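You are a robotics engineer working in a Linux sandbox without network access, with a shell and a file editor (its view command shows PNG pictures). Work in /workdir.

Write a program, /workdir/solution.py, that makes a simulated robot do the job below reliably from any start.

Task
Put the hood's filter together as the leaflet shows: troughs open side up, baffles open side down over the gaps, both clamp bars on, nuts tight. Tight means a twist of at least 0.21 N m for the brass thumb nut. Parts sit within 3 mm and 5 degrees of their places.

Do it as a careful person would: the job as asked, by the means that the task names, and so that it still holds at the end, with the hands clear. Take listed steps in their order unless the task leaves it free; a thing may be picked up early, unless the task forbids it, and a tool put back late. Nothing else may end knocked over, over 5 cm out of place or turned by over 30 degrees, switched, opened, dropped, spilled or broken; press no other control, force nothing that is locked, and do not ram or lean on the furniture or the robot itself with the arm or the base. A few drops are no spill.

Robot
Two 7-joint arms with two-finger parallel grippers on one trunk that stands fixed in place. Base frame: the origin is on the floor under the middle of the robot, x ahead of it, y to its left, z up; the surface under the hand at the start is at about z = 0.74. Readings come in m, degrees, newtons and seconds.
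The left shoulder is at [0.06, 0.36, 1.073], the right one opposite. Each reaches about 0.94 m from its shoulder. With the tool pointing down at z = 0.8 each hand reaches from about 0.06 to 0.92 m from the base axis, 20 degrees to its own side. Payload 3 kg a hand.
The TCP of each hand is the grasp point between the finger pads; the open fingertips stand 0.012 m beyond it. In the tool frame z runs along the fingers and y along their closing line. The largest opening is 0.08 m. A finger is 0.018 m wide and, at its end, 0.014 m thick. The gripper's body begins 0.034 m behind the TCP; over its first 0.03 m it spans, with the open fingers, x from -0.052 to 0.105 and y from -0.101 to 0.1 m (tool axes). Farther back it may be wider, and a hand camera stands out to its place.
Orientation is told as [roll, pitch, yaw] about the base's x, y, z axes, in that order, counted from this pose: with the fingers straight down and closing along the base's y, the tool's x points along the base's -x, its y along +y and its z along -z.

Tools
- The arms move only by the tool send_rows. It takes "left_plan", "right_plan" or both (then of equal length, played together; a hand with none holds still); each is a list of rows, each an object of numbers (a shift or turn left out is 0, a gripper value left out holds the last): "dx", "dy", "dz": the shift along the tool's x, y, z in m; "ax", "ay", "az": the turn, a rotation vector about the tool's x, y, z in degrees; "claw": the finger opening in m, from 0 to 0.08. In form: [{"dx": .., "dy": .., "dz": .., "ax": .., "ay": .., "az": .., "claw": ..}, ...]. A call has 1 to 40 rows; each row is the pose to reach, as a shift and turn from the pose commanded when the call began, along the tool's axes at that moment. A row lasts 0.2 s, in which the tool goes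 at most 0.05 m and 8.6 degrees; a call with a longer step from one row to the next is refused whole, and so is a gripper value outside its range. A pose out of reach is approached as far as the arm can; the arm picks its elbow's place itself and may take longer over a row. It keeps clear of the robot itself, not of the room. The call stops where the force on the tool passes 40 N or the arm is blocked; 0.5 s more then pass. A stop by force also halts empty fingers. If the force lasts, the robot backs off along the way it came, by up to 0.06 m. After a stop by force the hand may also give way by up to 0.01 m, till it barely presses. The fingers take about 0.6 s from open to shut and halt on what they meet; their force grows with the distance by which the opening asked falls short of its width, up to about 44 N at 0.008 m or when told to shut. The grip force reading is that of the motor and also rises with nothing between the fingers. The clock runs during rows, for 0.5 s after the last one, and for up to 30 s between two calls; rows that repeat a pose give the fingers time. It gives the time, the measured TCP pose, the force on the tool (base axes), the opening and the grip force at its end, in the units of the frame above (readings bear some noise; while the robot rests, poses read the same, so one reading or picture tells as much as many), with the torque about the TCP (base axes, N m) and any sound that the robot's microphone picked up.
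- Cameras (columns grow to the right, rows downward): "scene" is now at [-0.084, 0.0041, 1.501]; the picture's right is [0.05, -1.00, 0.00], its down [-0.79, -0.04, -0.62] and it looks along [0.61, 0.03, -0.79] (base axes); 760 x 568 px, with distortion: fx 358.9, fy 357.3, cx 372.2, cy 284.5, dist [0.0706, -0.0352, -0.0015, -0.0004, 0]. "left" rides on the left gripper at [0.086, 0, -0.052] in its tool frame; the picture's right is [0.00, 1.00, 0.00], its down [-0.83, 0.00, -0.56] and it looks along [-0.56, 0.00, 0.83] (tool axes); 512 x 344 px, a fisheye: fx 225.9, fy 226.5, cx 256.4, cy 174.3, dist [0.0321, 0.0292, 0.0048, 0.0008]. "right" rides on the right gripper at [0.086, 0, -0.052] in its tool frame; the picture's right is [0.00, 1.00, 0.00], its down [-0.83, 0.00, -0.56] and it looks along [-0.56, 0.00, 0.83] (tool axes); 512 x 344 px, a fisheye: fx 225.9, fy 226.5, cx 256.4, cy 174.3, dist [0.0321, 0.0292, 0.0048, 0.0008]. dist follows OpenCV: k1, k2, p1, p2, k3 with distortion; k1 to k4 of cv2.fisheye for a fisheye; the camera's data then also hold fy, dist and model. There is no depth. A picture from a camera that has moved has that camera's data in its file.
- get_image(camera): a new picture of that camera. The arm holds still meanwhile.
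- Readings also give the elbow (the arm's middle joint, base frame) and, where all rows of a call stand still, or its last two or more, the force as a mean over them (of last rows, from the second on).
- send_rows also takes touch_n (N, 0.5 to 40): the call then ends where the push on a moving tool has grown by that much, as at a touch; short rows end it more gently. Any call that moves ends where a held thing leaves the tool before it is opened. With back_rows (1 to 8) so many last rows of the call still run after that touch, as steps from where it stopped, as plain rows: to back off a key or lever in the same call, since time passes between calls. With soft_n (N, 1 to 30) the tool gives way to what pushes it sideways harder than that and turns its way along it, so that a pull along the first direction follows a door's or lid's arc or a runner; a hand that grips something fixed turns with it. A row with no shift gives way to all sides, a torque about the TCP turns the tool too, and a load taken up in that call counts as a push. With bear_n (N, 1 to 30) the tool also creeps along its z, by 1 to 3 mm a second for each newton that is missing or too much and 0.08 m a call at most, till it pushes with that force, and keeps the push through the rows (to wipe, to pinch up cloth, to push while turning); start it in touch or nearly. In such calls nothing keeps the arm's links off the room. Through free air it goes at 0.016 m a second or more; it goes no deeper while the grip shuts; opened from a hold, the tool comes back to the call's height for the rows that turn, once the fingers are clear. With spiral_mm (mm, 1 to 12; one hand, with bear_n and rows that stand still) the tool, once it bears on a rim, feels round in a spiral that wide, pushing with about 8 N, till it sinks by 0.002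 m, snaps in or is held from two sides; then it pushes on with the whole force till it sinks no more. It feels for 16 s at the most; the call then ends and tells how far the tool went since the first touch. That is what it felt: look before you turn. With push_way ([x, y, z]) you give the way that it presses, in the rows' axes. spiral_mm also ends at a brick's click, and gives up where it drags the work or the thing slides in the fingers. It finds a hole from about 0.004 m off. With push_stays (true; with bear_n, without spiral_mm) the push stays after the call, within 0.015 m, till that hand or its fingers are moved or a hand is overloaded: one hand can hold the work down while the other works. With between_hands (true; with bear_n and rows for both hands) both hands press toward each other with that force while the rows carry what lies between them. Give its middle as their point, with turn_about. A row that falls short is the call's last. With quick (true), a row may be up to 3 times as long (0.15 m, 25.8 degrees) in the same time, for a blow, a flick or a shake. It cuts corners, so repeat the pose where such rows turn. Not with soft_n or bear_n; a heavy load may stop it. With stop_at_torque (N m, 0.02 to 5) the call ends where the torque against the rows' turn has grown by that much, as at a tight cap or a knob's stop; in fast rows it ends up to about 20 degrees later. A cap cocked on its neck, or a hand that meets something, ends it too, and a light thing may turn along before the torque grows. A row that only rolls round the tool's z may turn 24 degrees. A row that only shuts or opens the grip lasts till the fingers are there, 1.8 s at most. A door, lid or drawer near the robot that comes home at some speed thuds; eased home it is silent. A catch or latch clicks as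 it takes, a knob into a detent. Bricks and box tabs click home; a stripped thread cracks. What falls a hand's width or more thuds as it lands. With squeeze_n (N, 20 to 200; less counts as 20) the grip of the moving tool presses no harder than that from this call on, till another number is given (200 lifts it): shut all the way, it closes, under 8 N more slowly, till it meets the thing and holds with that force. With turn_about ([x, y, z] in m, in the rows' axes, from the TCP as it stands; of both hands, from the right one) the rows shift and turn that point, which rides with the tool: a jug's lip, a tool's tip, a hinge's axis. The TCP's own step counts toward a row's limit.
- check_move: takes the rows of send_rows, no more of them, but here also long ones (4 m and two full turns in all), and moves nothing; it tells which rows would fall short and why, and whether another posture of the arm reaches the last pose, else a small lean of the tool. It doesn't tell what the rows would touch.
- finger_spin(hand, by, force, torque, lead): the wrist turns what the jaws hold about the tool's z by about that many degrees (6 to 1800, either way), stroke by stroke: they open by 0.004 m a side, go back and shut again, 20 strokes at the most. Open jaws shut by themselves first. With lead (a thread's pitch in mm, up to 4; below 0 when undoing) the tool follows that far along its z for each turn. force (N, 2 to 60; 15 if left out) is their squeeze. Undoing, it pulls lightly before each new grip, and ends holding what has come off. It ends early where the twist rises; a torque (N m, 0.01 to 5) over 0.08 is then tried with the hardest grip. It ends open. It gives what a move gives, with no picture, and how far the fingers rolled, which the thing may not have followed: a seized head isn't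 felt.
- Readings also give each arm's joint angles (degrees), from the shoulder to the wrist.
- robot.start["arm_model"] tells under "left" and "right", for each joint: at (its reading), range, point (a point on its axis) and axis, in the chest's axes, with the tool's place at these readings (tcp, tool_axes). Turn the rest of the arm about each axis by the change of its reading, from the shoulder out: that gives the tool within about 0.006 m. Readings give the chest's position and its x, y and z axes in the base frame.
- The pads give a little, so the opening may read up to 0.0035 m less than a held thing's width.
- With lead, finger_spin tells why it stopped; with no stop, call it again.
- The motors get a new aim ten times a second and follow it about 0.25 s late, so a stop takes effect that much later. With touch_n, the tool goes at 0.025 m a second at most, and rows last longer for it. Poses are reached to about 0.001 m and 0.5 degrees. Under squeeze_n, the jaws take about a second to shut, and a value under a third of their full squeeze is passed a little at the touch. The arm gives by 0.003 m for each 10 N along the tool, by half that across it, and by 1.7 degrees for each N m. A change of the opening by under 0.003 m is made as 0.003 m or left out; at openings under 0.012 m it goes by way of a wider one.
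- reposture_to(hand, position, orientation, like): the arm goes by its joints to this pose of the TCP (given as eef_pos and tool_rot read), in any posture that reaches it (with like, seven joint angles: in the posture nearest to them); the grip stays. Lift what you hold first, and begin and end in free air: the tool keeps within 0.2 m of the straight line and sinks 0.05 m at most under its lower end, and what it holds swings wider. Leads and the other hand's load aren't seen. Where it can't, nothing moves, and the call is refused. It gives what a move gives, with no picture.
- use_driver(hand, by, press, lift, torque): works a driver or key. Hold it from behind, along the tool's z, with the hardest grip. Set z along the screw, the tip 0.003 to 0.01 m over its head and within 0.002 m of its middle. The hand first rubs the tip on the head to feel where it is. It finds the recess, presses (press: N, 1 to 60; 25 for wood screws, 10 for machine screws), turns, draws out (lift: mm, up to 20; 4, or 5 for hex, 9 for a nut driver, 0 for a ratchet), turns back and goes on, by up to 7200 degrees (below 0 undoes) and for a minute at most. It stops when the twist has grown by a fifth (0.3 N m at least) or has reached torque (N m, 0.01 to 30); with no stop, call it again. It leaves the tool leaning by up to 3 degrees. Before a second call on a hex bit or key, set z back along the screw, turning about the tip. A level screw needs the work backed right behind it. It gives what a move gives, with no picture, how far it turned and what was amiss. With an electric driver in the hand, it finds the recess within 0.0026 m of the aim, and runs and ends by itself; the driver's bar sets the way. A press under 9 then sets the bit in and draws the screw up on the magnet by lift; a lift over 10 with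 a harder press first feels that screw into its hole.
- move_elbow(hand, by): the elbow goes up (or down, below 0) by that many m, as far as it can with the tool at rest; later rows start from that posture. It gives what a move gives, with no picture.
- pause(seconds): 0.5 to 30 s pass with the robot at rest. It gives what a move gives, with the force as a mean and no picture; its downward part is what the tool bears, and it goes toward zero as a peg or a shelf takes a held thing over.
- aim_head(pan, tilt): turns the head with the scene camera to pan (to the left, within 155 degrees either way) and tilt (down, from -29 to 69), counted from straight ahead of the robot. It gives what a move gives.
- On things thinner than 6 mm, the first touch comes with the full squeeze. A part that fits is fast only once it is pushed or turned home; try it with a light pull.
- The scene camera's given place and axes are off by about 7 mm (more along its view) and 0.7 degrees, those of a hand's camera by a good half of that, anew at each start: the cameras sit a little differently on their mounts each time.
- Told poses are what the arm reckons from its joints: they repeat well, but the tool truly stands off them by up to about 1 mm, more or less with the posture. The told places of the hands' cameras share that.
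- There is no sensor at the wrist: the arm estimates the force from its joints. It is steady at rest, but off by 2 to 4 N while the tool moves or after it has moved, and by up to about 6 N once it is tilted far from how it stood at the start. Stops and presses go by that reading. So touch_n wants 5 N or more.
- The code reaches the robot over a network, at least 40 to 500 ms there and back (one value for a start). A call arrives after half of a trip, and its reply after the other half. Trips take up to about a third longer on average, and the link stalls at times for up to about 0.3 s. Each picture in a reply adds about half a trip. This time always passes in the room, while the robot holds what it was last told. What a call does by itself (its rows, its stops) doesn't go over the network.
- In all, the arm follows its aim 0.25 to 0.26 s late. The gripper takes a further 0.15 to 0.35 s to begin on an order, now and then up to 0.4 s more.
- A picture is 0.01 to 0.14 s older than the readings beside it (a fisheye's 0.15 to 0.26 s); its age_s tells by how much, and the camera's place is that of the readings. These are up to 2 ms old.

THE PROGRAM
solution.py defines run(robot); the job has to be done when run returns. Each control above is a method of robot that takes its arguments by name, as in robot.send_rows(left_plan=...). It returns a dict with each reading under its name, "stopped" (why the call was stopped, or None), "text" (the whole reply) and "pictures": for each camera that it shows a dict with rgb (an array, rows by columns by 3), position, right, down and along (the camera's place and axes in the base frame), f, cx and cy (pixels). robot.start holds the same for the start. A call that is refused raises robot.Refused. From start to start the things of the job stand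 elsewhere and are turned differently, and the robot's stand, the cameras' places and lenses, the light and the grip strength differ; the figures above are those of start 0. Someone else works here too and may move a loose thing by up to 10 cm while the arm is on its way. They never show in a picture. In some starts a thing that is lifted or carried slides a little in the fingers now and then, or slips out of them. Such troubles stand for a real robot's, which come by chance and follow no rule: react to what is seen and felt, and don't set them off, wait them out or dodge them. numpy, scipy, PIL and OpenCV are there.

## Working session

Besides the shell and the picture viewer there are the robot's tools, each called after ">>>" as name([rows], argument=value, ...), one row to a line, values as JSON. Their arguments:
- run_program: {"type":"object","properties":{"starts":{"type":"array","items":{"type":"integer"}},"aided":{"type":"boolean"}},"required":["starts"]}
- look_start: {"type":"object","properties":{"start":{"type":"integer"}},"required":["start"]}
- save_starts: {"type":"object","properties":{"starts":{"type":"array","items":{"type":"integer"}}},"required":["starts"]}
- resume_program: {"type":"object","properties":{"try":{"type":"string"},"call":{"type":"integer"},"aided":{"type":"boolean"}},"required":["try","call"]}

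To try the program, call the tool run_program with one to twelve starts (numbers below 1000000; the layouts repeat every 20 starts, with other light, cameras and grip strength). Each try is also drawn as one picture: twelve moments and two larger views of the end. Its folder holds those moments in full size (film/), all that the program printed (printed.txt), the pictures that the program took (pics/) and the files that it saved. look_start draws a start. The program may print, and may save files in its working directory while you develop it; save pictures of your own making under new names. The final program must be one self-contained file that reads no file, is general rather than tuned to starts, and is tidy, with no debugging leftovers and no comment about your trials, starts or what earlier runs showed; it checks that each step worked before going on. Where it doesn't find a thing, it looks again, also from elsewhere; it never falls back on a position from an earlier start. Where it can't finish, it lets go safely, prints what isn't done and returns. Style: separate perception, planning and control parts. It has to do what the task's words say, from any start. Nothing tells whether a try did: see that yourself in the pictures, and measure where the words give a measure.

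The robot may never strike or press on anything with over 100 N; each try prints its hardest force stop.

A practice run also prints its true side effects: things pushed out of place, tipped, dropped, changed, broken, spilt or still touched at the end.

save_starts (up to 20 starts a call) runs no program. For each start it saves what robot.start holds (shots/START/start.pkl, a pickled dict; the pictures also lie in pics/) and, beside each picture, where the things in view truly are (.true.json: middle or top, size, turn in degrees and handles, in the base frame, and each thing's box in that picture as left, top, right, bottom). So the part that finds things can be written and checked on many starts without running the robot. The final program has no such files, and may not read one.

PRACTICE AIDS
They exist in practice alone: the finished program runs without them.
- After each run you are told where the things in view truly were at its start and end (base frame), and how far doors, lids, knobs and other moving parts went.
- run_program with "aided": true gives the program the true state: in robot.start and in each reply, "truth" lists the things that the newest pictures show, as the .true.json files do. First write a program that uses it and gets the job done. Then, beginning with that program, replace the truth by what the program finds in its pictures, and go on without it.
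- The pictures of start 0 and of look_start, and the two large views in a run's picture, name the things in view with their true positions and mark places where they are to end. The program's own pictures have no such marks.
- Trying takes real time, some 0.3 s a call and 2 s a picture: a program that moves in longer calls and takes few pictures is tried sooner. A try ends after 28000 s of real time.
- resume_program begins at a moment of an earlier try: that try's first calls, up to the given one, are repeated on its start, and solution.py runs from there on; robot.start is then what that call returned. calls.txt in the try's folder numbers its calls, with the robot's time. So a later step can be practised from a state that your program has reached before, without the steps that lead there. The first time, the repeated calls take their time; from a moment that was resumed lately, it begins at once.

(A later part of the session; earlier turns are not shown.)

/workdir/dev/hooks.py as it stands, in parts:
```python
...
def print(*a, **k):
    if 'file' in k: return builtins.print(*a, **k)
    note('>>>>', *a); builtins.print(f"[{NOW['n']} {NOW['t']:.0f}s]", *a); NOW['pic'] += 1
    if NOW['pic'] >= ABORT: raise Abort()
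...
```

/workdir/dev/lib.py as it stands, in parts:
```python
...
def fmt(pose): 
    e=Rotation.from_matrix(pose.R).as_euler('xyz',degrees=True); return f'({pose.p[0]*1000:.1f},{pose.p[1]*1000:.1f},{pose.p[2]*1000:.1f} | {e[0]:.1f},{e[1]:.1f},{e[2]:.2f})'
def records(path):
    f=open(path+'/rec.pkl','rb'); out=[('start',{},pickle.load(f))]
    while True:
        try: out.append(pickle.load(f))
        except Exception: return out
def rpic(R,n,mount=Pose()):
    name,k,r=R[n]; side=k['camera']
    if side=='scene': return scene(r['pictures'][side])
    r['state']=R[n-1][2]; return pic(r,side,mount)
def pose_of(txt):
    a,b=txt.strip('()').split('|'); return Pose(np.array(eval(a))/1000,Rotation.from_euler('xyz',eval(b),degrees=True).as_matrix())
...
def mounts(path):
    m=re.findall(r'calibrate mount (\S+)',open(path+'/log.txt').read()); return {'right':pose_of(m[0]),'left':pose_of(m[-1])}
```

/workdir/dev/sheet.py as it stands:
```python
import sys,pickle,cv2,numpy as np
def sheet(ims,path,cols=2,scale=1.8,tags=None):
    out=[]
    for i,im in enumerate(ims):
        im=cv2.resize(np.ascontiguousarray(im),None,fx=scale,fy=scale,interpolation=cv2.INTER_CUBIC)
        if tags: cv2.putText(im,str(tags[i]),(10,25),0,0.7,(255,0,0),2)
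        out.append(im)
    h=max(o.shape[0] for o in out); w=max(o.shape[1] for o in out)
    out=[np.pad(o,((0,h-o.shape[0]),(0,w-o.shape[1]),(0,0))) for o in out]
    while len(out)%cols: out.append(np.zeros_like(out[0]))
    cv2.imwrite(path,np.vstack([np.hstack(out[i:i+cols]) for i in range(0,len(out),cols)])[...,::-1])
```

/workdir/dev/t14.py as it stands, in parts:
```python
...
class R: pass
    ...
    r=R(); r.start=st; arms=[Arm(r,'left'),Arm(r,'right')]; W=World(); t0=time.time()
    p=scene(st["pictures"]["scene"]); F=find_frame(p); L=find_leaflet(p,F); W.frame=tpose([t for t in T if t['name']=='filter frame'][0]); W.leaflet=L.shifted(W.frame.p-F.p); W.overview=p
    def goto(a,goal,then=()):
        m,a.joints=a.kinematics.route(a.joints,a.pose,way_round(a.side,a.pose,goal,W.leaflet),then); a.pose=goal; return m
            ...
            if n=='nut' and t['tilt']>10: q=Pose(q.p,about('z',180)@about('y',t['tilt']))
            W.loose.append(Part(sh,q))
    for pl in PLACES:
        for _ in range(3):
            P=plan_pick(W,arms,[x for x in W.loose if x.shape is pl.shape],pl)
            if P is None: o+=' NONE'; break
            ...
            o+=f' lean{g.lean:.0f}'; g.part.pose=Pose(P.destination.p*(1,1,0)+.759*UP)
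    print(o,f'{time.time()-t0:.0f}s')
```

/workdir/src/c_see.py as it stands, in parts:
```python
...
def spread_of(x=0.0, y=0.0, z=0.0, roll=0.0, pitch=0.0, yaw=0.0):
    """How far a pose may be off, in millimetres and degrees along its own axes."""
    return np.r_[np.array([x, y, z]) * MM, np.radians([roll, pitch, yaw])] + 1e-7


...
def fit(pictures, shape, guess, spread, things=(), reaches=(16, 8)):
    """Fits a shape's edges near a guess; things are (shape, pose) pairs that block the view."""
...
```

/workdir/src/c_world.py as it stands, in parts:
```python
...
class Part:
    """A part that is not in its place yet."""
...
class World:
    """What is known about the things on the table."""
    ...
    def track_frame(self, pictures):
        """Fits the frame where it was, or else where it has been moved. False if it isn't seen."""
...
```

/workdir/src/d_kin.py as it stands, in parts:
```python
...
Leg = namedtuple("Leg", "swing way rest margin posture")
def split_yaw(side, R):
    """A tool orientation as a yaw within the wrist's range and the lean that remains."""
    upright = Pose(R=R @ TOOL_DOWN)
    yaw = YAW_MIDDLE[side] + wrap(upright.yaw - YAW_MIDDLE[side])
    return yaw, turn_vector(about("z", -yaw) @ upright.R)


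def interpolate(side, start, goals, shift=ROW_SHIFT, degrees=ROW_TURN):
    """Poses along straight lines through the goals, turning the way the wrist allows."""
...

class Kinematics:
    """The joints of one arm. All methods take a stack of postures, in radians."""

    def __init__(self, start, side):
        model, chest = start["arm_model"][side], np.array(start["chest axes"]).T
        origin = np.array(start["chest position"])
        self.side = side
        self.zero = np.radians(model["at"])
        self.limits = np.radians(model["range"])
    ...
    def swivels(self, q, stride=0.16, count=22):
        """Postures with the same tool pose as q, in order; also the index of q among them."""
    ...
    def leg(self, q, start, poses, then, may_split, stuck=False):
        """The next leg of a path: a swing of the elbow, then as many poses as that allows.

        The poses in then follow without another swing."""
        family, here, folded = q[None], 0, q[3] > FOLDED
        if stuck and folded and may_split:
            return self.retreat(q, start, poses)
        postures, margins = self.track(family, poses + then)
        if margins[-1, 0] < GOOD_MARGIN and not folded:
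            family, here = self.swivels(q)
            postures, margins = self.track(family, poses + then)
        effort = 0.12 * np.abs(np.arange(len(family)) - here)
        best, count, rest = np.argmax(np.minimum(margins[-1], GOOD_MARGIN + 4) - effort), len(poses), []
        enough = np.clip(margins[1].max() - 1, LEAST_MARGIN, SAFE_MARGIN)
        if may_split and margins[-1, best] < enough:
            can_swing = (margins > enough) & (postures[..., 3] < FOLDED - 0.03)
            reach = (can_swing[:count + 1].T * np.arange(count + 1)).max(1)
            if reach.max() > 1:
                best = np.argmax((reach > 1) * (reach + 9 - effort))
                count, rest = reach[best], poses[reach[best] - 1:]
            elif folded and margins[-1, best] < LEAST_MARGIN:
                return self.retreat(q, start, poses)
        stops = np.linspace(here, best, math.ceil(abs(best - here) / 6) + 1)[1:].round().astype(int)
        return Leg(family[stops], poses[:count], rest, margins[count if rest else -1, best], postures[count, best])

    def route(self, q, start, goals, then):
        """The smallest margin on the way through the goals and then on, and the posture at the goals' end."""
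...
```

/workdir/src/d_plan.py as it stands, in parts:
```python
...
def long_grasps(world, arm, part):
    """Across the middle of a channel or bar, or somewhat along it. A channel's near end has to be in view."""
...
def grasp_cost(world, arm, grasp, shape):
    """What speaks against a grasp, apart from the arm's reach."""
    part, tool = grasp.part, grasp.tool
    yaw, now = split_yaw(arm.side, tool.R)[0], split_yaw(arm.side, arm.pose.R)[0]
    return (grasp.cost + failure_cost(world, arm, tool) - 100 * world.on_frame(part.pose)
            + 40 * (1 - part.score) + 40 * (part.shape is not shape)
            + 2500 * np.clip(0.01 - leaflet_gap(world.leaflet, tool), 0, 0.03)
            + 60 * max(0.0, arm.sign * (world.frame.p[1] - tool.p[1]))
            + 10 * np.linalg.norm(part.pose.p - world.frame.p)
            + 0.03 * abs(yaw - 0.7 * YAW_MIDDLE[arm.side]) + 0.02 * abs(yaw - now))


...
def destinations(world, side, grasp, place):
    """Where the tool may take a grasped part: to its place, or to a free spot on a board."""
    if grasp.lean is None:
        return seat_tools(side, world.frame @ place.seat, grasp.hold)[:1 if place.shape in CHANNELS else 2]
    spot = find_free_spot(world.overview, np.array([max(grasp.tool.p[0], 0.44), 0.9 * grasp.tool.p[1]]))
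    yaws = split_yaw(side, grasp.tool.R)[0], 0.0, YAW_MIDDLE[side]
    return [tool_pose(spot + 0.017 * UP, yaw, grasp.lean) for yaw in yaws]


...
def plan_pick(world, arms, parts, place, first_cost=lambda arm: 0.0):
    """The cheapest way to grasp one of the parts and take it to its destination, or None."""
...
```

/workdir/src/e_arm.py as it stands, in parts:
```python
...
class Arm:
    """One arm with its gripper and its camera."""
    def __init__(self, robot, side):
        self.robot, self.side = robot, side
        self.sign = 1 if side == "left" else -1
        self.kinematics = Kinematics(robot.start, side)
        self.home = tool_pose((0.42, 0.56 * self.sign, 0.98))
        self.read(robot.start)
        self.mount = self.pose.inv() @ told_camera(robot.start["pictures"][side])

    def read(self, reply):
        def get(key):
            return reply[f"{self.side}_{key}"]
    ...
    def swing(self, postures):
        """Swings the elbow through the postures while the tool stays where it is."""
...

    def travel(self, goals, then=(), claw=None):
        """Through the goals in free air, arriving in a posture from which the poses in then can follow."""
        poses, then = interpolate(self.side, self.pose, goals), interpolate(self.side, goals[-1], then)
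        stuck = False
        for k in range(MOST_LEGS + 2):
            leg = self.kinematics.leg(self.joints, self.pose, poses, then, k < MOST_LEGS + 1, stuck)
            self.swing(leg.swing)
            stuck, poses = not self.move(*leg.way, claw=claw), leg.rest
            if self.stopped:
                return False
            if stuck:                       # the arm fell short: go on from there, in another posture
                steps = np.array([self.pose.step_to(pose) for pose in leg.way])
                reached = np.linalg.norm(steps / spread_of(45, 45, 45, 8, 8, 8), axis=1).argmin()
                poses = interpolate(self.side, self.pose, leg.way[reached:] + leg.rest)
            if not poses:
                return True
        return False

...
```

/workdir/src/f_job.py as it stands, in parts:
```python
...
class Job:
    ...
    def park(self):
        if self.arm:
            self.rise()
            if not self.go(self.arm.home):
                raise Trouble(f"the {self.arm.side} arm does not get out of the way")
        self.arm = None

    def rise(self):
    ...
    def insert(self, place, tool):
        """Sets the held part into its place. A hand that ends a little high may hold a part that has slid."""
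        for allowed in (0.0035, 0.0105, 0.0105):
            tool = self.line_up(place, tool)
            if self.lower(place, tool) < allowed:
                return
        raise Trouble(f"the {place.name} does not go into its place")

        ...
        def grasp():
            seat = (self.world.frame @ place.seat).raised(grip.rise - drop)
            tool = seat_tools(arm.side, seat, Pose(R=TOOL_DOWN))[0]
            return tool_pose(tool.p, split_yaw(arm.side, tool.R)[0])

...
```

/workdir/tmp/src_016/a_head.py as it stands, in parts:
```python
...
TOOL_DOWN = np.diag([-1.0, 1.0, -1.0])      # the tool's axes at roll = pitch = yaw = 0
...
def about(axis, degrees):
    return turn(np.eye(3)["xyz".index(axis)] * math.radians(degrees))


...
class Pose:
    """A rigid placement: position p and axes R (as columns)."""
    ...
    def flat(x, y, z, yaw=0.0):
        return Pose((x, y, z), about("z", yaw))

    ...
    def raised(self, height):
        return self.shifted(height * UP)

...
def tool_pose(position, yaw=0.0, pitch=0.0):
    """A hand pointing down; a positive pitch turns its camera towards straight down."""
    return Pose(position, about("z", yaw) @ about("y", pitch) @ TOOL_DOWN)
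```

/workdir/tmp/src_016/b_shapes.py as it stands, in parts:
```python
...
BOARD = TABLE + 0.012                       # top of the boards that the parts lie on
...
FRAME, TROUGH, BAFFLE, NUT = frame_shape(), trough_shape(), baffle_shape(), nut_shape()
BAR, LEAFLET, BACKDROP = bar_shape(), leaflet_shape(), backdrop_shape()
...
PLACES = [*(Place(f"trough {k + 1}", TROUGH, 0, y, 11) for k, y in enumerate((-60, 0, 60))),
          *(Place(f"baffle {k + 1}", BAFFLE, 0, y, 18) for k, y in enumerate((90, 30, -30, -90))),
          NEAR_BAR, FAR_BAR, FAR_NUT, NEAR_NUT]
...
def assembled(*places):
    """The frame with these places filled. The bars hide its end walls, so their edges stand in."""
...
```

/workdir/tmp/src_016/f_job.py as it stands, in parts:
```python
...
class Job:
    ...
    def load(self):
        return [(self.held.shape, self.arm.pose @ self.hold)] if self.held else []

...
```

```bash
cd /workdir; cat > dev/edit.py <<'E'
def sub(f,a,b):
    s=open('src/'+f+'.py').read(); assert s.count(a)==1,(f,a,s.count(a)); open('src/'+f+'.py','w').write(s.replace(a,b))
def cut(f,a,z,b):
    s=open('src/'+f+'.py').read(); i=s.index(a); j=s.index(z,i) if z else len(s); open('src/'+f+'.py','w').write(s[:i]+b+s[j:])
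E
python - <<'E'
import sys; sys.path.insert(0,'dev')
from edit import *
sub('d_plan','''    return (grasp.cost + failure_cost''','''    to_other_shoulder = np.linalg.norm((tool.p - arm.kinematics.points[0] * (1, -1, 1))[:2])
    return (grasp.cost + failure_cost''')
sub('d_plan','''            + 60 * max(0.0, arm.sign * (world.frame.p[1] - tool.p[1]))
''','''            + 60 * max(0.0, arm.sign * (world.frame.p[1] - tool.p[1])) + 300 * max(0.0, 0.32 - to_other_shoulder)
''')
s=open('dev/t14.py').read()
s=s.replace("            P=plan_pick(","            [goto(a,a.home) for a in arms if a.pose is not a.home]\n            P=plan_pick(")
open('dev/t14.py','w').write(s)
E
python dev/t14.py 0 3 7 9 10 13 14 17 18 19| sed 's/tro /T/g; s/baf /B/g; s/bar /R/g; s/nut /N/g; s/ |/|/g' | cut -d'|' -f1,4,8,11-; grep -h "plan_pick left baffle\|plan_pick right baffle" runs/016_start10/log.txt | tail -3 | cut -c1-100
cat > tmp/t.py <<'E'
import sys; sys.path.insert(0,'dev')
from lib import *
for run,k,seq in (('016_start0',7,[(306,),(306,309),(313,),(650,),(653,),(653,656),(660,)]),('016_start0',6,[(249,),(249,252),(256,),(256,259),(263,),(263,266)])):
    path='runs/'+run; R=records(path); M=mounts(path); L=open(path+'/log.txt').read(); W=World(); W.seated=PLACES[:k]; W.frame=Pose.flat(.543,.026,.74,5.5)
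    for ns in seq:
        P=[]
        for n in ns:
            if R[n][0]!='get_image': print(n,'no pic'); continue
            p=rpic(R,n,M[R[n][1]['camera']]); m=[x for x in re.findall(r'\[(\d+) \d+s\] locate_held (\w+) (\(\S+\))',L) if int(x[0])<=n][-1]; h=pose_of(m[2])
            p.load=[({'bar':BAR,'baffle':BAFFLE}[m[1]],p.tool@Pose(h.p,h.R@TOOL_DOWN))]; P.append(p)
        if P:
            ok=W.track_frame(P); f=fit(P,assembled(*W.seated),W.frame,spread_of(1,1,.5,.1,.1,.3)); print(ns,ok,fmt(W.frame),np.round(f[1:6],2))
E
python tmp/t.py
```

```text
0 draw 4 home 20 20|Tl -96>5|Br -88>5 m5,7|Nl -30>-30 c22 lean22|Nl -60>5 m4,5|Nl -30>-30 c22 lean22|Nl -30>5 m4,6 14s
3 draw -3 home 20 20|Tl -90>3 c9|Br -89>3|Nl 0>-70 c20 lean38|Nl -30>3|Nl 0>-70 c20 lean38|Nl -30>3 5s
7 draw -4 home 20 20|Tl -197>2 c9|Br -92>2 m1,5 c14|Nl -30>2|Nl 0>0 c23 lean34|Nl -30>2 8s
9 draw -24 home 20 16|Tl -90>4|Br -95>4|Nl -30>4|Nl -30>-30 c22 lean22|Nl -30>-30 c22 lean22|Nl -30>-30 c22 lean22 7s
10 draw 10 home 20 20|Tl -63>2 m6,9|Rl -88>-88|Nl -30>2|Nl 0>-70 c23 lean38|Nl -30>2 8s
13 draw -21 home 17 20|Tl -76>-7|Rl -91>-97|Nl -30>-30 c22 lean22|Nl -30>-7|Nl 0>0 c23 lean34|Nl -30>-30 c22 lean22|Nl -30>-7 14s
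14 draw 7 home 15 20|Tl -88>0|Bl -92>0|Nl 0>0 c22 lean22|Nl -30>0 c12|Nl 0>0 c57 lean38|Nl -30>0 7s
17 draw 14 home 20 21|Tl -100>-3|Rl -90>-93|Nl -30>-183|Nl -30>-30 c23 lean34|Nl -30>-3 8s
18 draw 10 home 20 20|Tl -88>0|Br 88>0 m4,8|Nl 60>0|Nl 0>0 m5,7 7s
19 draw 6 home 17 20|Tl -88>3|Rr 87>93|Nl -30>-30 c22 lean22|Nl -30>3 12s
[270 429s] plan_pick left baffle (293.6,-266.8,766.5|0.0,0.0,-96.0) cost 0/39 lean None to (501.6,-5
[276 445s] plan_pick left baffle (293.1,-265.4,767.5|0.0,0.0,-96.9) cost 0/23 lean None to (501.6,-5
[279 448s] plan_pick left baffle (291.9,-265.7,767.5|0.0,0.0,-96.3) cost 0/23 lean None to (501.6,-5
(306,) True (543.6,26.2,740.3 | 0.1,-0.1,5.62) [  0.66   0.66   0.65 125.    78.  ]
(306, 309) True (543.6,26.2,740.4 | 0.1,-0.0,5.63) [ 0.56  0.38  0.55 79.   50.  ]
(313,) True (543.7,24.5,738.6 | -0.0,-0.1,5.54) [  0.7    0.7    0.74 133.    53.  ]
(650,) True (543.8,25.1,738.7 | -0.0,-0.2,5.49) [  0.65   0.65   0.67 140.    54.  ]
(653,) True (543.6,26.0,740.4 | -0.1,-0.0,5.59) [  0.67   0.67   0.67 110.    76.  ]
(653, 656) True (543.7,26.0,740.3 | 0.0,0.0,5.62) [ 0.56  0.38  0.56 75.   49.  ]
(660,) True (544.0,24.9,738.8 | 0.0,-0.3,5.52) [  0.66   0.66   0.72 139.    53.  ]
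(249,) True (542.8,26.4,740.1 | 0.0,0.1,5.50) [ 0.78  0.78  0.84 71.   39.  ]
(249, 252) True (543.1,26.4,739.7 | 0.0,-0.0,5.50) [ 0.66  0.61  0.67 76.   39.  ]
(256,) True (542.8,26.5,740.2 | 0.1,0.2,5.37) [ 0.77  0.77  0.8  71.   38.  ]
(256, 259) True (543.1,26.2,740.0 | 0.1,0.0,5.43) [ 0.66  0.6   0.65 77.   39.  ]
(263,) True (543.0,26.8,740.1 | 0.0,0.1,5.38) [ 0.8   0.8   0.86 72.   40.  ]
(263, 266) True (543.1,26.3,740.1 | 0.0,0.0,5.38) [ 0.69  0.63  0.7  77.   40.  ]
```

```bash
cd /workdir; sed -i 's/max(grasp.tool.p\[0\], 0.44)/max(grasp.tool.p[0], 0.47)/' src/d_plan.py; cat > tmp/t.py <<'E'
import sys; sys.path.insert(0,'dev')
from lib import *
class R: pass
st=pickle.load(open(f'shots/10/start.pkl','rb')); r=R(); r.start=st; a=Arm(r,'left'); K=a.kinematics
m,q=K.route(a.joints,a.pose,[a.home],[]); print(np.degrees(q).round())
goal=tool_pose((.293,-.266,.767),-96); start=a.home
poses,then=interpolate('left',start,[goal.raised(.06)]),interpolate('left',goal.raised(.06),[goal])
for k in range(5):
    leg=K.leg(q,start,poses,then,k<3); print(len(leg.swing),len(leg.way),len(leg.rest),round(leg.margin,1),np.degrees(leg.posture).round(),leg.way[-1].p.round(2))
    q,start,poses=leg.posture,leg.way[-1],leg.rest
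    if not poses: break
E
python tmp/t.py;  python dev/t14.py 7 10 13 17| sed 's/tro /T/g; s/baf /B/g; s/bar /R/g; s/nut /N/g; s/ |/|/g' | cut -d'|' -f5-9
```

```text
[-12. -17. -18. 151.  -7.  45. -24.]
3 19 0 6.5 [-66. -57. 126.  96.  54.  57. -56.] [ 0.29 -0.27  0.83]
Br 90>2|Br 108>2|Br 92>2|Br -92>2 m1,5 c14|Rl -88>-88
Br 102>2|Br -79>2|Br -86>2 NONE|Rl -88>-88|Rr 92>92 m5,13
Br 94>-7|Br 95>-7|Br 93>-7 NONE|Rl -91>-97|Rr 89>83 m4,4 c9
Br 90>-3|Br -49>-3|Br -91>-3 NONE|Rl -90>-93|Rr 90>87 m5,12
```

```bash
cd /workdir; sed 's/if P is None: o+=.*/if P is None: DBG=(arms,W,pl); raise SystemExit/' dev/t14.py > tmp/t14d.py; cat > tmp/t.py <<'E'
import sys; sys.path.insert(0,'dev')
try: exec(open('tmp/t14d.py').read())
except SystemExit: pass
arms,W,pl=DBG; part=[x for x in W.loose if x.shape is pl.shape][0]; print(fmt(part.pose))
for a in arms:
  K=a.kinematics; print(a.side,np.degrees(a.joints).round(),'family',np.degrees(K.swivels(a.joints)[0][[0,-1]]).round().tolist())
  for g in list(long_grasps(W,a,part))[::4]:
    q,start=a.joints,a.pose; poses,then=interpolate(a.side,start,[g.hover]),interpolate(a.side,g.hover,[g.tool]); print(' yaw',round(split_yaw(a.side,g.tool.R)[0]))
    for k in range(5):
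        leg=K.leg(q,start,poses,then,k<3); print('  ',len(leg.swing),len(leg.way),len(leg.rest),round(leg.margin,1),np.degrees(leg.posture).round(),leg.way[-1].p.round(2))
        q,start,poses=leg.posture,leg.way[-1],leg.rest
        if not poses: break
E
python tmp/t.py 10
```

```text
(290.0,-276.0,760.0 | 0.0,0.0,-96.00)
left [ 51. -67. -74. 145. -64.  80.  17.] family [[-55.0, -17.0, 26.0, 150.0, 11.0, 46.0, -37.0], [55.0, -79.0, -74.0, 144.0, -70.0, 90.0, 21.0]]
 yaw -96
   0 14 6 7.4 [ 157.  -52. -101.  135.  -67.   57.   30.] [ 0.33 -0.05  0.87]
   1 6 0 -31.0 [ 193.  -83. -100.   95.  -84.   79.   11.] [ 0.29 -0.26  0.83]
 yaw 84
   1 11 10 7.0 [107. -17. -70. 156. -30.  33. 110.] [0.35 0.09 0.9 ]
   1 3 8 14.2 [114.   7. -61. 148.  12.  30.  98.] [0.33 0.01 0.88]
   2 6 3 11.8 [126.  61. -68. 108.  66.  62. 105.] [ 0.3  -0.2   0.84]
   1 3 0 -2.6 [120.  72. -68.  89.  71.  70. 122.] [ 0.29 -0.29  0.83]
right [-88. -30.  59. 149.  33.  52. -54.] family [[-115.0, -83.0, 73.0, 144.0, 72.0, 94.0, -80.0], [34.0, -34.0, -64.0, 148.0, -38.0, 55.0, -1.0]]
 yaw -96
   2 4 9 6.8 [-87. -76.  76. 160.  73.  82. -36.] [ 0.38 -0.46  0.93]
   0 9 0 -3.6 [-33. -80.  98. 174.  97.  79.  69.] [ 0.29 -0.26  0.83]
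 yaw 84
   1 3 9 10.9 [-81. -45.  66. 160.  51.  55. -81.] [ 0.38 -0.49  0.94]
   1 9 0 -5.4 [ -38.  -64.   94.  176.   92.   64. -118.] [ 0.29 -0.29  0.83]
```

```bash
cd /workdir; python - <<'E'
import sys; sys.path.insert(0,'dev')
from edit import *
sub('d_kin','''        stops = np.linspace(here, best, math.ceil(abs(best - here) / 6) + 1)[1:].round().astype(int)
        return Leg(family[stops], poses[:count], rest, margins[count if rest else -1, best], postures[count, best])
''','''        return Leg(stops(family, here, best), poses[:count], rest,
                   margins[count if rest else -1, best], postures[count, best])
''')
sub('d_kin','''class Kinematics:''','''def stops(family, here, there):
    """The postures in which to halt on a swing, close enough together for the tool to stay in place."""
    return list(family[np.linspace(here, there, math.ceil(abs(there - here) / 6) + 1)[1:].round().astype(int)])


class Kinematics:''')
sub('e_arm','''        self.mount = ''','''        self.home_posture = self.kinematics.route(self.joints, self.pose, [self.home], [])[1]
        self.mount = ''')
sub('e_arm','''    def travel(''','''    def relax(self):
        """At home, swings the elbow back to its usual place."""
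        if np.abs(self.joints - self.home_posture).max() > math.radians(20):
            family, here = self.kinematics.swivels(self.joints)
            nearest = np.abs(family - self.home_posture).max(1).argmin()
            self.swing(stops(family, here, nearest)[:-1] + [self.home_posture])

    def travel(''')
sub('f_job','''does not get out of the way")
''','''does not get out of the way")
            self.arm.relax()
''')
s=open('dev/t14.py').read()
s=s.replace("            [goto(a,a.home) for a in arms if a.pose is not a.home]\n","""            for a in arms:
                if a.pose is not a.home:
                    m=goto(a,a.home); o+=f' HOME{m:.0f}' if m<3 else ''
                a.joints=a.home_posture
""").replace("            W.loose.append(Part(sh,q))","""            if JIT: q=Pose(q.p+np.r_[rng.uniform(-JIT,JIT,2),0],about('z',rng.uniform(-20,20))@q.R); q.p[0]=max(q.p[0],.245 if n=='nut' else .28)
            W.loose.append(Part(sh,q))""").replace("class R: pass","class R: pass\nJIT=float(os.environ.get('JIT',0)); rng=np.random.default_rng(int(os.environ.get('SEED',0)))")
s=s.replace("W.overview=p\n","W.overview=p; find_free_spot=lambda p,near:np.r_[near,BOARD]\n    if JIT: W.level_under=lambda pts,part:np.full(len(pts),BOARD-.003)\n")
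s=s.replace("    print(o,f'{time.time()-t0:.0f}s')","    print('|'.join(x.strip() for i,x in enumerate(o.split('|')) if i==0 or re.search(r' m-?\\d|NONE|HOME| c\\d\\d|lean|gap|baf l|nut r|tro r',x)),f'{time.time()-t0:.0f}s',np.degrees(arms[0].home_posture[:3]).round(),np.degrees(arms[1].home_posture[:3]).round())")
open('dev/t14.py','w').write(s)
E
(python dev/t14.py > tmp/o1 &  JIT=.06 python dev/t14.py > tmp/o2; wait); cut -d' ' -f1,7- tmp/o1 | cut -c1-200; echo; cut -d' ' -f1,7- tmp/o2 | sed 's/\[.*//' | grep ' m-\?[0-4]\|NONE\|HOME\|gap' | cut -c1-250
```

```text
0 r 92>5 m5,8|nut l -30>-30 c22 lean22|nut l -60>5 m4,5|nut l -30>-30 c22 lean22|nut l -60>5 m4,7 11s [-10. -17. -19.] [-12. -17. -18.]
1 r 95>0 HOME-30|bar l -92>-90 HOME-30 2s [ -8. -17. -22.] [-10. -17. -20.]
2 l -82>-7|baf r -9>-7 HOME-30 6s [-14. -16. -15.] [  3. -19. -33.]
3 r 89>3 c9 HOME-30|baf r 88>3 HOME-30|bar l -93>-87 HOME-30|nut l 0>-70 c20 lean38|nut l -30>3 HOME-30|nut l 0>-70 c20 lean38 5s [-11. -17. -18.] [ -9. -17. -21.]
4 l -9>0 HOME-30|bar r 90>-90 HOME-30|nut r 30>0 HOME-30 8s [-10. -17. -20.] [ -8. -17. -22.]
5 r 54>-2 c14 HOME-30|baf r 94>-2 HOME-30|bar l -90>-92 HOME-30 4s [-11. -17. -19.] [ -6. -17. -23.]
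6 r 88>3 HOME-30 3s [-11. -17. -19.] [  3. -18. -32.]
7 l -92>2|bar l -88>-88 m4,6|nut l 0>0 c23 lean34 9s [-11. -17. -18.] [-11. -17. -19.]
8 l -91>-95 HOME-30 4s [ -3. -17. -26.] [ -7. -17. -22.]
9 l -30>-30 c22 lean22|nut l -30>-30 c22 lean22|nut l -30>-30 c22 lean22 7s [-12. -16. -17.] [  4. -19. -33.]
10 l -63>2 m6,9|baf l -96>2|bar l -88>-88 m3,7|nut l -30>-30 c22 lean22|nut l 0>0 c23 lean38 9s [-12. -17. -18.] [-12. -17. -17.]
11 l -88>-93 HOME-30|nut l -30>-3 HOME-30 3s [-12. -17. -18.] [-10. -17. -20.]
12 l -86>-93 HOME-30 3s [-12. -16. -18.] [-10. -17. -19.]
13 l -88>-7|bar r 89>83 m4,5 c9|nut l -30>-30 c22 lean22|nut l 0>0 c23 lean34 10s [-10. -17. -19.] [-11. -16. -18.]
14 l -92>0|nut l 0>0 c22 lean22|nut l -30>0 c12|nut l 0>0 c57 lean38 10s [-11. -17. -19.] [ -9. -17. -20.]
15 r 91>1 HOME-30 3s [-11. -17. -19.] [ -1. -18. -29.]
16 r 29>4 HOME-30|bar l -93>-86 HOME-30 2s [ -9. -17. -21.] [ -3. -17. -26.]
17 l -91>-3 c14|nut l 0>0 c20 lean38|nut l -30>-30 c23 lean34 12s [-18. -16. -11.] [ 10. -20. -40.]
18 r 88>0 m4,7|nut l -30>0 m5,8 6s [-10. -17. -20.] [-12. -16. -17.]
19 l -86>3|nut l -30>-30 c22 lean22 11s [ -2. -18. -28.] [-12. -17. -17.]

0 l -107>5|bar l -79>-85 m3,3 HOME-30 11s 
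1 r 106>0 HOME-30|bar l -94>90 HOME-30 4s 
2 l -72>-7|baf r 11>-7 HOME-30|nut l -30>-7 HOME-30 6s 
3 r 70>3 c14 HOME-30|baf r 105>3 HOME-30|bar l 106>-87 HOME-30|nut l 2>2 c24 lean38|nut l -30>3 HOME-30|nut l -15>-15 c26 lean38 5s 
4 l -7>0 HOME-30|baf r 71>0 c33|bar r 98>-90 HOME-30|nut r 30>0 HOME-30 5s 
5 r 61>-2 c14 HOME-30|baf r 79>-2 HOME-30|bar l 92>-92 HOME-30 3s 
6 r -36>3 HOME-30|bar l -78>-87 c4 HOME-30 3s 
8 l -80>-95 HOME-30|nut l -30>-30 c22 lean22 6s 
9 l -104>4 c4|bar r 93>94 HOME-30|nut r 30>4 6s 
10 l -79>2|baf l -83>2|bar r 101>92 m5,6|bar l -80>-88 m3,7|nut r 30>2|nut l -1>-70 c34 lean38 12s 
11 l -92>-93 HOME-30|nut l -30>-3 HOME-30 2s 
12 r 105>87 HOME-30|nut l -30>-3 HOME-30|nut l -30>-30 c22 lean22 4s 
14 l -91>0 c14|bar r 97>90 HOME-30|nut l -30>-30 c22 lean22|nut l 4>-70 m4,6 c59 lean38 9s 
15 r 78>1 HOME-30|bar r 90>91 HOME-30 3s 
16 r 40>4 HOME-30|bar l -87>-86 HOME-30 2s 
17 l 51>-3 c14 gap11|baf l -85>-3 c2|bar r -81>87 c14|nut l -30>-30 c23 lean34|nut l -2>-2 c24 lean38 6s 
```

```bash
cd /workdir; ls; ls src dev; wc -l src/*; cat dev/build.sh dev/mk.sh
```

```text
__pycache__
dev
pics
runs
shots
solution.py
src
start0
tmp
dev:
base.py
build.sh
cases.py
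col.py
ed.py
edit.py
ex1.py
ex2.py
ex3.py
ex4.py
fit0.py
geo.py
hooks.py
lay.py
lg.sh
lgs.sh
lib.py
mk.sh
resume.py
sheet.py
short.py
sv1.py
t1.py
t10.py
t11.py
t12.py
t13.py
t14.py
t15.py
t16.py
t2.py
t20.py
t21.py
t22.py
t23.py
t24.py
t25.py
t26.py
t3.py
t30.py
t31.py
t32.py
t33.py
t34.py
t35.py
t36.py
t4.py
t40.py
t41.py
t42.py
t43.py
t5.py
t6.py
t7.py
t8.py
t9.py
v.py
v2.py
x5.py
x_batch.py

src:
a_head.py
b_shapes.py
c_find.py
c_see.py
c_world.py
d_kin.py
d_plan.py
e_arm.py
f_job.py
  102 src/a_head.py
  184 src/b_shapes.py
  174 src/c_find.py
  279 src/c_see.py
  223 src/c_world.py
  159 src/d_kin.py
  179 src/d_plan.py
  119 src/e_arm.py
  447 src/f_job.py
 1866 total
#!/bin/bash
cd /workdir
cat src/a_head.py src/b_shapes.py src/c_see.py src/c_find.py src/c_world.py src/d_kin.py src/d_plan.py src/e_arm.py src/f_job.py | python -c "
import sys,re
s=sys.stdin.read(); s=re.sub(r'\n+(# ={20,}\n# [A-Z])',r'\n\n\n\1',s); sys.stdout.write(s)" > solution.py
if [ "$1" != final ]; then cat dev/hooks.py >> solution.py; [ -n "$1" ] && cat "$1" >> solution.py; fi
python -m py_compile solution.py && wc -l solution.py
#!/bin/bash
cd /workdir; python - <<'P' > tmp/extra.py
import json
print('LAYOUTS =',[[t['centre'] for t in json.load(open(f'shots/{s}/pics/000_scene.true.json'))['things'] if t['name']=='filter frame'][0] for s in range(20)])
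P
cat $1 >> tmp/extra.py; dev/build.sh tmp/extra.py; head -1 tmp/extra.py | cut -c1-700
```

```bash
cd /workdir; cat src/a_head.py src/b_shapes.py
```

```text
"""Assemble a baffle filter: three troughs, four baffles, two clamp bars, two thumb nuts.

The file has four parts: geometry and the shapes of the parts, perception, planning, control.
Lengths are in metres, angles in degrees unless a name says otherwise.
"""
import math
from collections import namedtuple
from contextlib import suppress
from functools import lru_cache
from itertools import chain

import cv2
import numpy as np
from scipy.optimize import least_squares
from scipy.spatial.transform import Rotation

# ======================================================================================
# Geometry
# ======================================================================================

UP = np.array([0.0, 0.0, 1.0])
TOOL_DOWN = np.diag([-1.0, 1.0, -1.0])      # the tool's axes at roll = pitch = yaw = 0


def turn(vector):
    """Rotation matrix of a rotation vector in radians."""
    return cv2.Rodrigues(np.asarray(vector, float))[0]


def turn_vector(matrix):
    return Rotation.from_matrix(matrix).as_rotvec()


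def about(axis, degrees):
    return turn(np.eye(3)["xyz".index(axis)] * math.radians(degrees))


def unit(v):
    v = np.asarray(v, float)
    return v / np.maximum(np.linalg.norm(v, axis=-1, keepdims=True), 1e-12)


def wrap(angle, period=360.0):
    return (angle + period / 2) % period - period / 2


def angle_between(a, b):
    return math.degrees(math.acos(np.clip(unit(a) @ unit(b), -1, 1)))


class Pose:
    """A rigid placement: position p and axes R (as columns)."""

    def __init__(self, p=(0, 0, 0), R=np.eye(3)):
        self.p = np.array(p, float)
        self.R = np.array(R, float)

    @staticmethod
    def flat(x, y, z, yaw=0.0):
        return Pose((x, y, z), about("z", yaw))

    def __matmul__(self, other):
        return Pose(self.R @ other.p + self.p, self.R @ other.R)

    def inv(self):
        return Pose(-self.R.T @ self.p, self.R.T)

    def apply(self, points):
        return np.asarray(points, float) @ self.R.T + self.p

    def shifted(self, shift):
        return Pose(self.p + shift, self.R)

    def raised(self, height):
        return self.shifted(height * UP)

    def at_height(self, z):
        return self.raised(z - self.p[2])

    def nudged(self, step):
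        """Moved by step[:3] and turned by step[3:] (radians), both in its own axes."""
        return self @ Pose(step[:3], turn(step[3:]))

    def backed(self, distance):
        """Moved against its own z, as a hand that draws back."""
        return self.shifted(-distance * self.R[:, 2])

    def step_to(self, other):
        return np.r_[self.R.T @ (other.p - self.p), turn_vector(self.R.T @ other.R)]

    @property
    def yaw(self):
        return math.degrees(math.atan2(self.R[1, 0] - self.R[0, 1], self.R[0, 0] + self.R[1, 1]))

    @property
    def tilt(self):
        return angle_between(self.R[:, 2], UP)


def tool_pose(position, yaw=0.0, pitch=0.0):
    """A hand pointing down; a positive pitch turns its camera towards straight down."""
    return Pose(position, about("z", yaw) @ about("y", pitch) @ TOOL_DOWN)


# ======================================================================================
# Shapes (given in millimetres, kept in metres)
# ======================================================================================

MM = 0.001
TABLE = 0.74
BOARD = TABLE + 0.012                       # top of the boards that the parts lie on
LEAFLET_HALF_WIDTH, LEAFLET_HEIGHT, LEAFLET_LEAN = 0.21, 0.265, 0.585


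class Shape:
    """Samples along a thing's edges, and boxes that stand for it where it blocks the view."""

    def __init__(self, name, size=(0, 0, 0), colour=None):
        self.name, self.colour = name, colour
        self.length, self.width, self.height = np.array(size) * MM
        self.edges = np.zeros((0, 4, 3))    # point, tangent and the normals of the two faces
        self.colours = np.zeros(0, "U5")
        self.creases = np.zeros(0, bool)    # shows even where both faces are in view
        self.boxes = np.zeros((0, 2, 3))
        self.tones = np.zeros(0, "U5")      # edges of this colour do not show in front of the box

    def edge(self, colour, a, b, faces, spacing, crease=False):
        a, b = np.array(a, float), np.array(b, float)
        count = max(1, round(np.linalg.norm(b - a) / spacing))
        rows = [[(a + (b - a) * (k + 0.5) / count) * MM, unit(b - a), *faces] for k in range(count)]
        self.edges = np.concatenate([self.edges, rows])
        self.colours = np.r_[self.colours, [colour] * count]
        self.creases = np.r_[self.creases, [crease] * count]

    def solid(self, x, y, z, tone=""):
        self.boxes = np.concatenate([self.boxes, [np.sort([x, y, z]).T * MM]])
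        self.tones = np.r_[self.tones, [tone]]

    def prism(self, colour, corners, z, spacing, edges="top side foot", creases=""):
        """The edges of an upright prism whose corners run anticlockwise."""
        corners = np.array(corners, float)
        sides = np.roll(corners, -1, 0) - corners
        normals = unit(np.c_[sides[:, 1], -sides[:, 0], np.zeros(len(sides))])
        for k, (a, b) in enumerate(zip(corners, corners + sides)):
            lines = {"top": ((*a, z[1]), (*b, z[1]), (normals[k], UP)),
                     "foot": ((*a, z[0]), (*b, z[0]), (normals[k], -UP)),
                     "side": ((*a, z[0]), (*a, z[1]), (normals[k], normals[k - 1]))}
            for name in edges.split():
                self.edge(colour, *lines[name], spacing, name in creases)

    def box(self, colour, x, y, z, spacing, **options):
        (x0, x1), (y0, y1) = sorted(x), sorted(y)
        self.prism(colour, [(x0, y0), (x1, y0), (x1, y1), (x0, y1)], z, spacing, **options)
        self.solid(x, y, z, colour if colour == "black" else "")

    def cylinder(self, colour, x, y, radius, z, count, **options):
        angles = np.arange(count) * 2 * math.pi / count
        ring = np.c_[np.cos(angles), np.sin(angles)] * radius / math.cos(math.pi / count) ** 0.7
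        self.prism(colour, ring + (x, y), z, 2.0, **options)
        half = 0.68 * radius
        if z[1] > z[0]:
            self.solid((x - half, x + half), (y - half, y + half), z)


def frame_shape():
    """x runs along the channels, y along the bars; the origin lies on the table."""
    shape = Shape("frame", (212, 262, 42))
    for end in (-1, 1):
        for y in (-90, -30, 30, 90):
            shape.box("black", (85.1 * end, 100.5 * end), (y - 17.6, y + 17.6), (4.8, 21.8), 4)
            shape.box("black", (70.8 * end, 85.0 * end), (y - 8.1, y + 8.1), (4.8, 12.1), 4)
        shape.solid((101 * end, 105.5 * end), (-130, 130), (0, 24.9), "black")     # mirrors the blocks
        shape.solid((-105, 105), (128 * end, 130.3 * end), (0, 25.6))
        shape.solid((-85, 85), (99 * end, 100.5 * end), (0, 18))
        for y, top in ((-121, 38), (0, 42), (121, 38)):                             # pins and stud
            shape.solid((92 * end, 96 * end), (y - 2, y + 2), (0, top))
        x, y = 105.6 * end, 130.4 * end
        shape.edge("steel", (x, -128, 24.9), (x, 128, 24.9), ((end, 0, 0), UP), 5, crease=True)
        shape.edge("steel", (-103, y, 25.6), (103, y, 25.6), ((0, end, 0), UP), 5, crease=True)
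    return shape


def trough_shape():
    shape = Shape("trough", (168, 42, 14), "steel")
    shape.solid((-84, 84), (-21, 21), (-7, -6))
    for side in (-1, 1):
        x, y = 84 * side, 21.2 * side
        shape.solid((-84, 84), (19.8 * side, 21 * side), (-7, 7))
        shape.edge("steel", (-84, y, 7), (84, y, 7), ((0, side, 0), UP), 4, crease=True)
        shape.edge("steel", (x, -18, -6), (x, 18, -6), ((side, 0, 0), UP), 1.5, crease=True)
    return shape


def baffle_shape():
    shape = Shape("baffle", (200, 42, 16), "steel")
    shape.solid((-100, 100), (-19, 19), (-8, 7.8))
    shape.solid((-100, 100), (-20.8, 20.8), (-8, 5.8))
    for side in (-1, 1):
        x, flat, wall = 100.1 * side, 19.1 * side, 21 * side
        shape.edge("steel", (-100, flat, 8), (100, flat, 8), ((0, side, 0), UP), 8, crease=True)
        shape.edge("steel", (-100, wall, 6.3), (100, wall, 6.3), ((0, side, 0), UP), 5)
        shape.edge("steel", (x, -18, 8), (x, 18, 8), ((side, 0, 0), UP), 1.5, crease=True)
    return shape


def bar_shape():
    shape = Shape("bar", (262, 23, 8), "blue")
    shape.box("blue", (-131.1, 131.1), (-11.5, 11.5), (-4, 4), 4, edges="top", creases="top")
    for x in (-121, 0, 121):
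        shape.cylinder("black", x, 0, 3.1, (4, 4), 16, edges="top", creases="top")
    return shape


def nut_shape():
    """A knurled disc on a boss."""
    shape = Shape("nut", (27, 27, 14), "brass")
    shape.cylinder("brass", 0, 0, 13.4, (-2.8, 7), 32, creases="top")
    shape.cylinder("brass", 0, 0, 7.0, (-7, -2.8), 16, edges="side foot")
    shape.cylinder("black", 0, 0, 2.95, (7, 7), 16, edges="top", creases="top")
    shape.cylinder("black", 0, 0, 2.95, (-7, -7), 16, edges="foot", creases="foot")
    return shape


def leaflet_shape():
    """Only its lower edge, which x points away from."""
    shape = Shape("leaflet")
    shape.edge("steel", (2, -200, 4), (2, 200, 4), (unit((-1, 0, LEAFLET_LEAN)), -UP), 4)
    shape.solid((5, 6), (-200, 200), (0, 1))
    return shape


def backdrop_shape():
    """The frame with all in it and the leaflet behind it, as one mass of steel."""
    shape = Shape("backdrop")
    shape.solid((-109, 109), (-134, 134), (0, 2), "steel")
    shape.solid((-109, -100), (-134, 134), (0, 26), "steel")
    shape.solid((109, 900), (-400, 400), (0, 2), "steel")
    return shape


def hand_shape(opening):
    """The fingers and the gripper's body, a little oversize, in the tool's axes."""
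    shape, half = Shape("hand"), opening / MM / 2
    for side in (-1, 1):
        shape.solid((-10, 10), ((half + 1) * side, (half + 16) * side), (-14, 14))
        shape.solid((-12, 12), ((half + 7) * side, (half + 30) * side), (-28, -6))
        shape.solid((-12, 12), ((half + 12) * side, (half + 42) * side), (-50, -20))
    shape.solid((-50, 32), (-104, 104), (-100, -37))
    return shape


FRAME, TROUGH, BAFFLE, NUT = frame_shape(), trough_shape(), baffle_shape(), nut_shape()
BAR, LEAFLET, BACKDROP = bar_shape(), leaflet_shape(), backdrop_shape()


class Place:
    """Where a part belongs in the frame."""

    def __init__(self, name, shape, x, y, z, yaw=0):
        self.name, self.shape = name, shape
        self.seat = Pose.flat(x * MM, y * MM, z * MM, yaw)


NUT_RUN = 0.006                             # how far a nut runs down from where it is set on its stud
NEAR_BAR, FAR_BAR = Place("near bar", BAR, -94, 0, 30, 90), Place("far bar", BAR, 94, 0, 30, 90)
FAR_NUT, NEAR_NUT = Place("far nut", NUT, 94, 0, 47), Place("near nut", NUT, -94, 0, 47)
PLACES = [*(Place(f"trough {k + 1}", TROUGH, 0, y, 11) for k, y in enumerate((-60, 0, 60))),
          *(Place(f"baffle {k + 1}", BAFFLE, 0, y, 18) for k, y in enumerate((90, 30, -30, -90))),
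          NEAR_BAR, FAR_BAR, FAR_NUT, NEAR_NUT]


@lru_cache(maxsize=None)
def assembled(*places):
    """The frame with these places filled. The bars hide its end walls, so their edges stand in."""
    shape = frame_shape()
    for place in places:
        for box in place.shape.boxes:
            shape.solid(*place.seat.apply(box).T / MM)
        if place.shape is BAR:
            x = place.seat.p[0] / MM
            shape.box("blue", (x - 11.5, x + 11.5), (-131.1, 131.1), (26, 34), 4, edges="top foot", creases="top")
            shape.cylinder("steel", x, 0, 3.0, (34, 40), 16, edges="side")
            for end in (-1, 1):             # short, but they alone fix the place along the bar
                y = 131.1 * end
                shape.edge("blue", (x - 10, y, 34), (x + 10, y, 34), ((0, end, 0), UP), 0.8, crease=True)
    return shape
```

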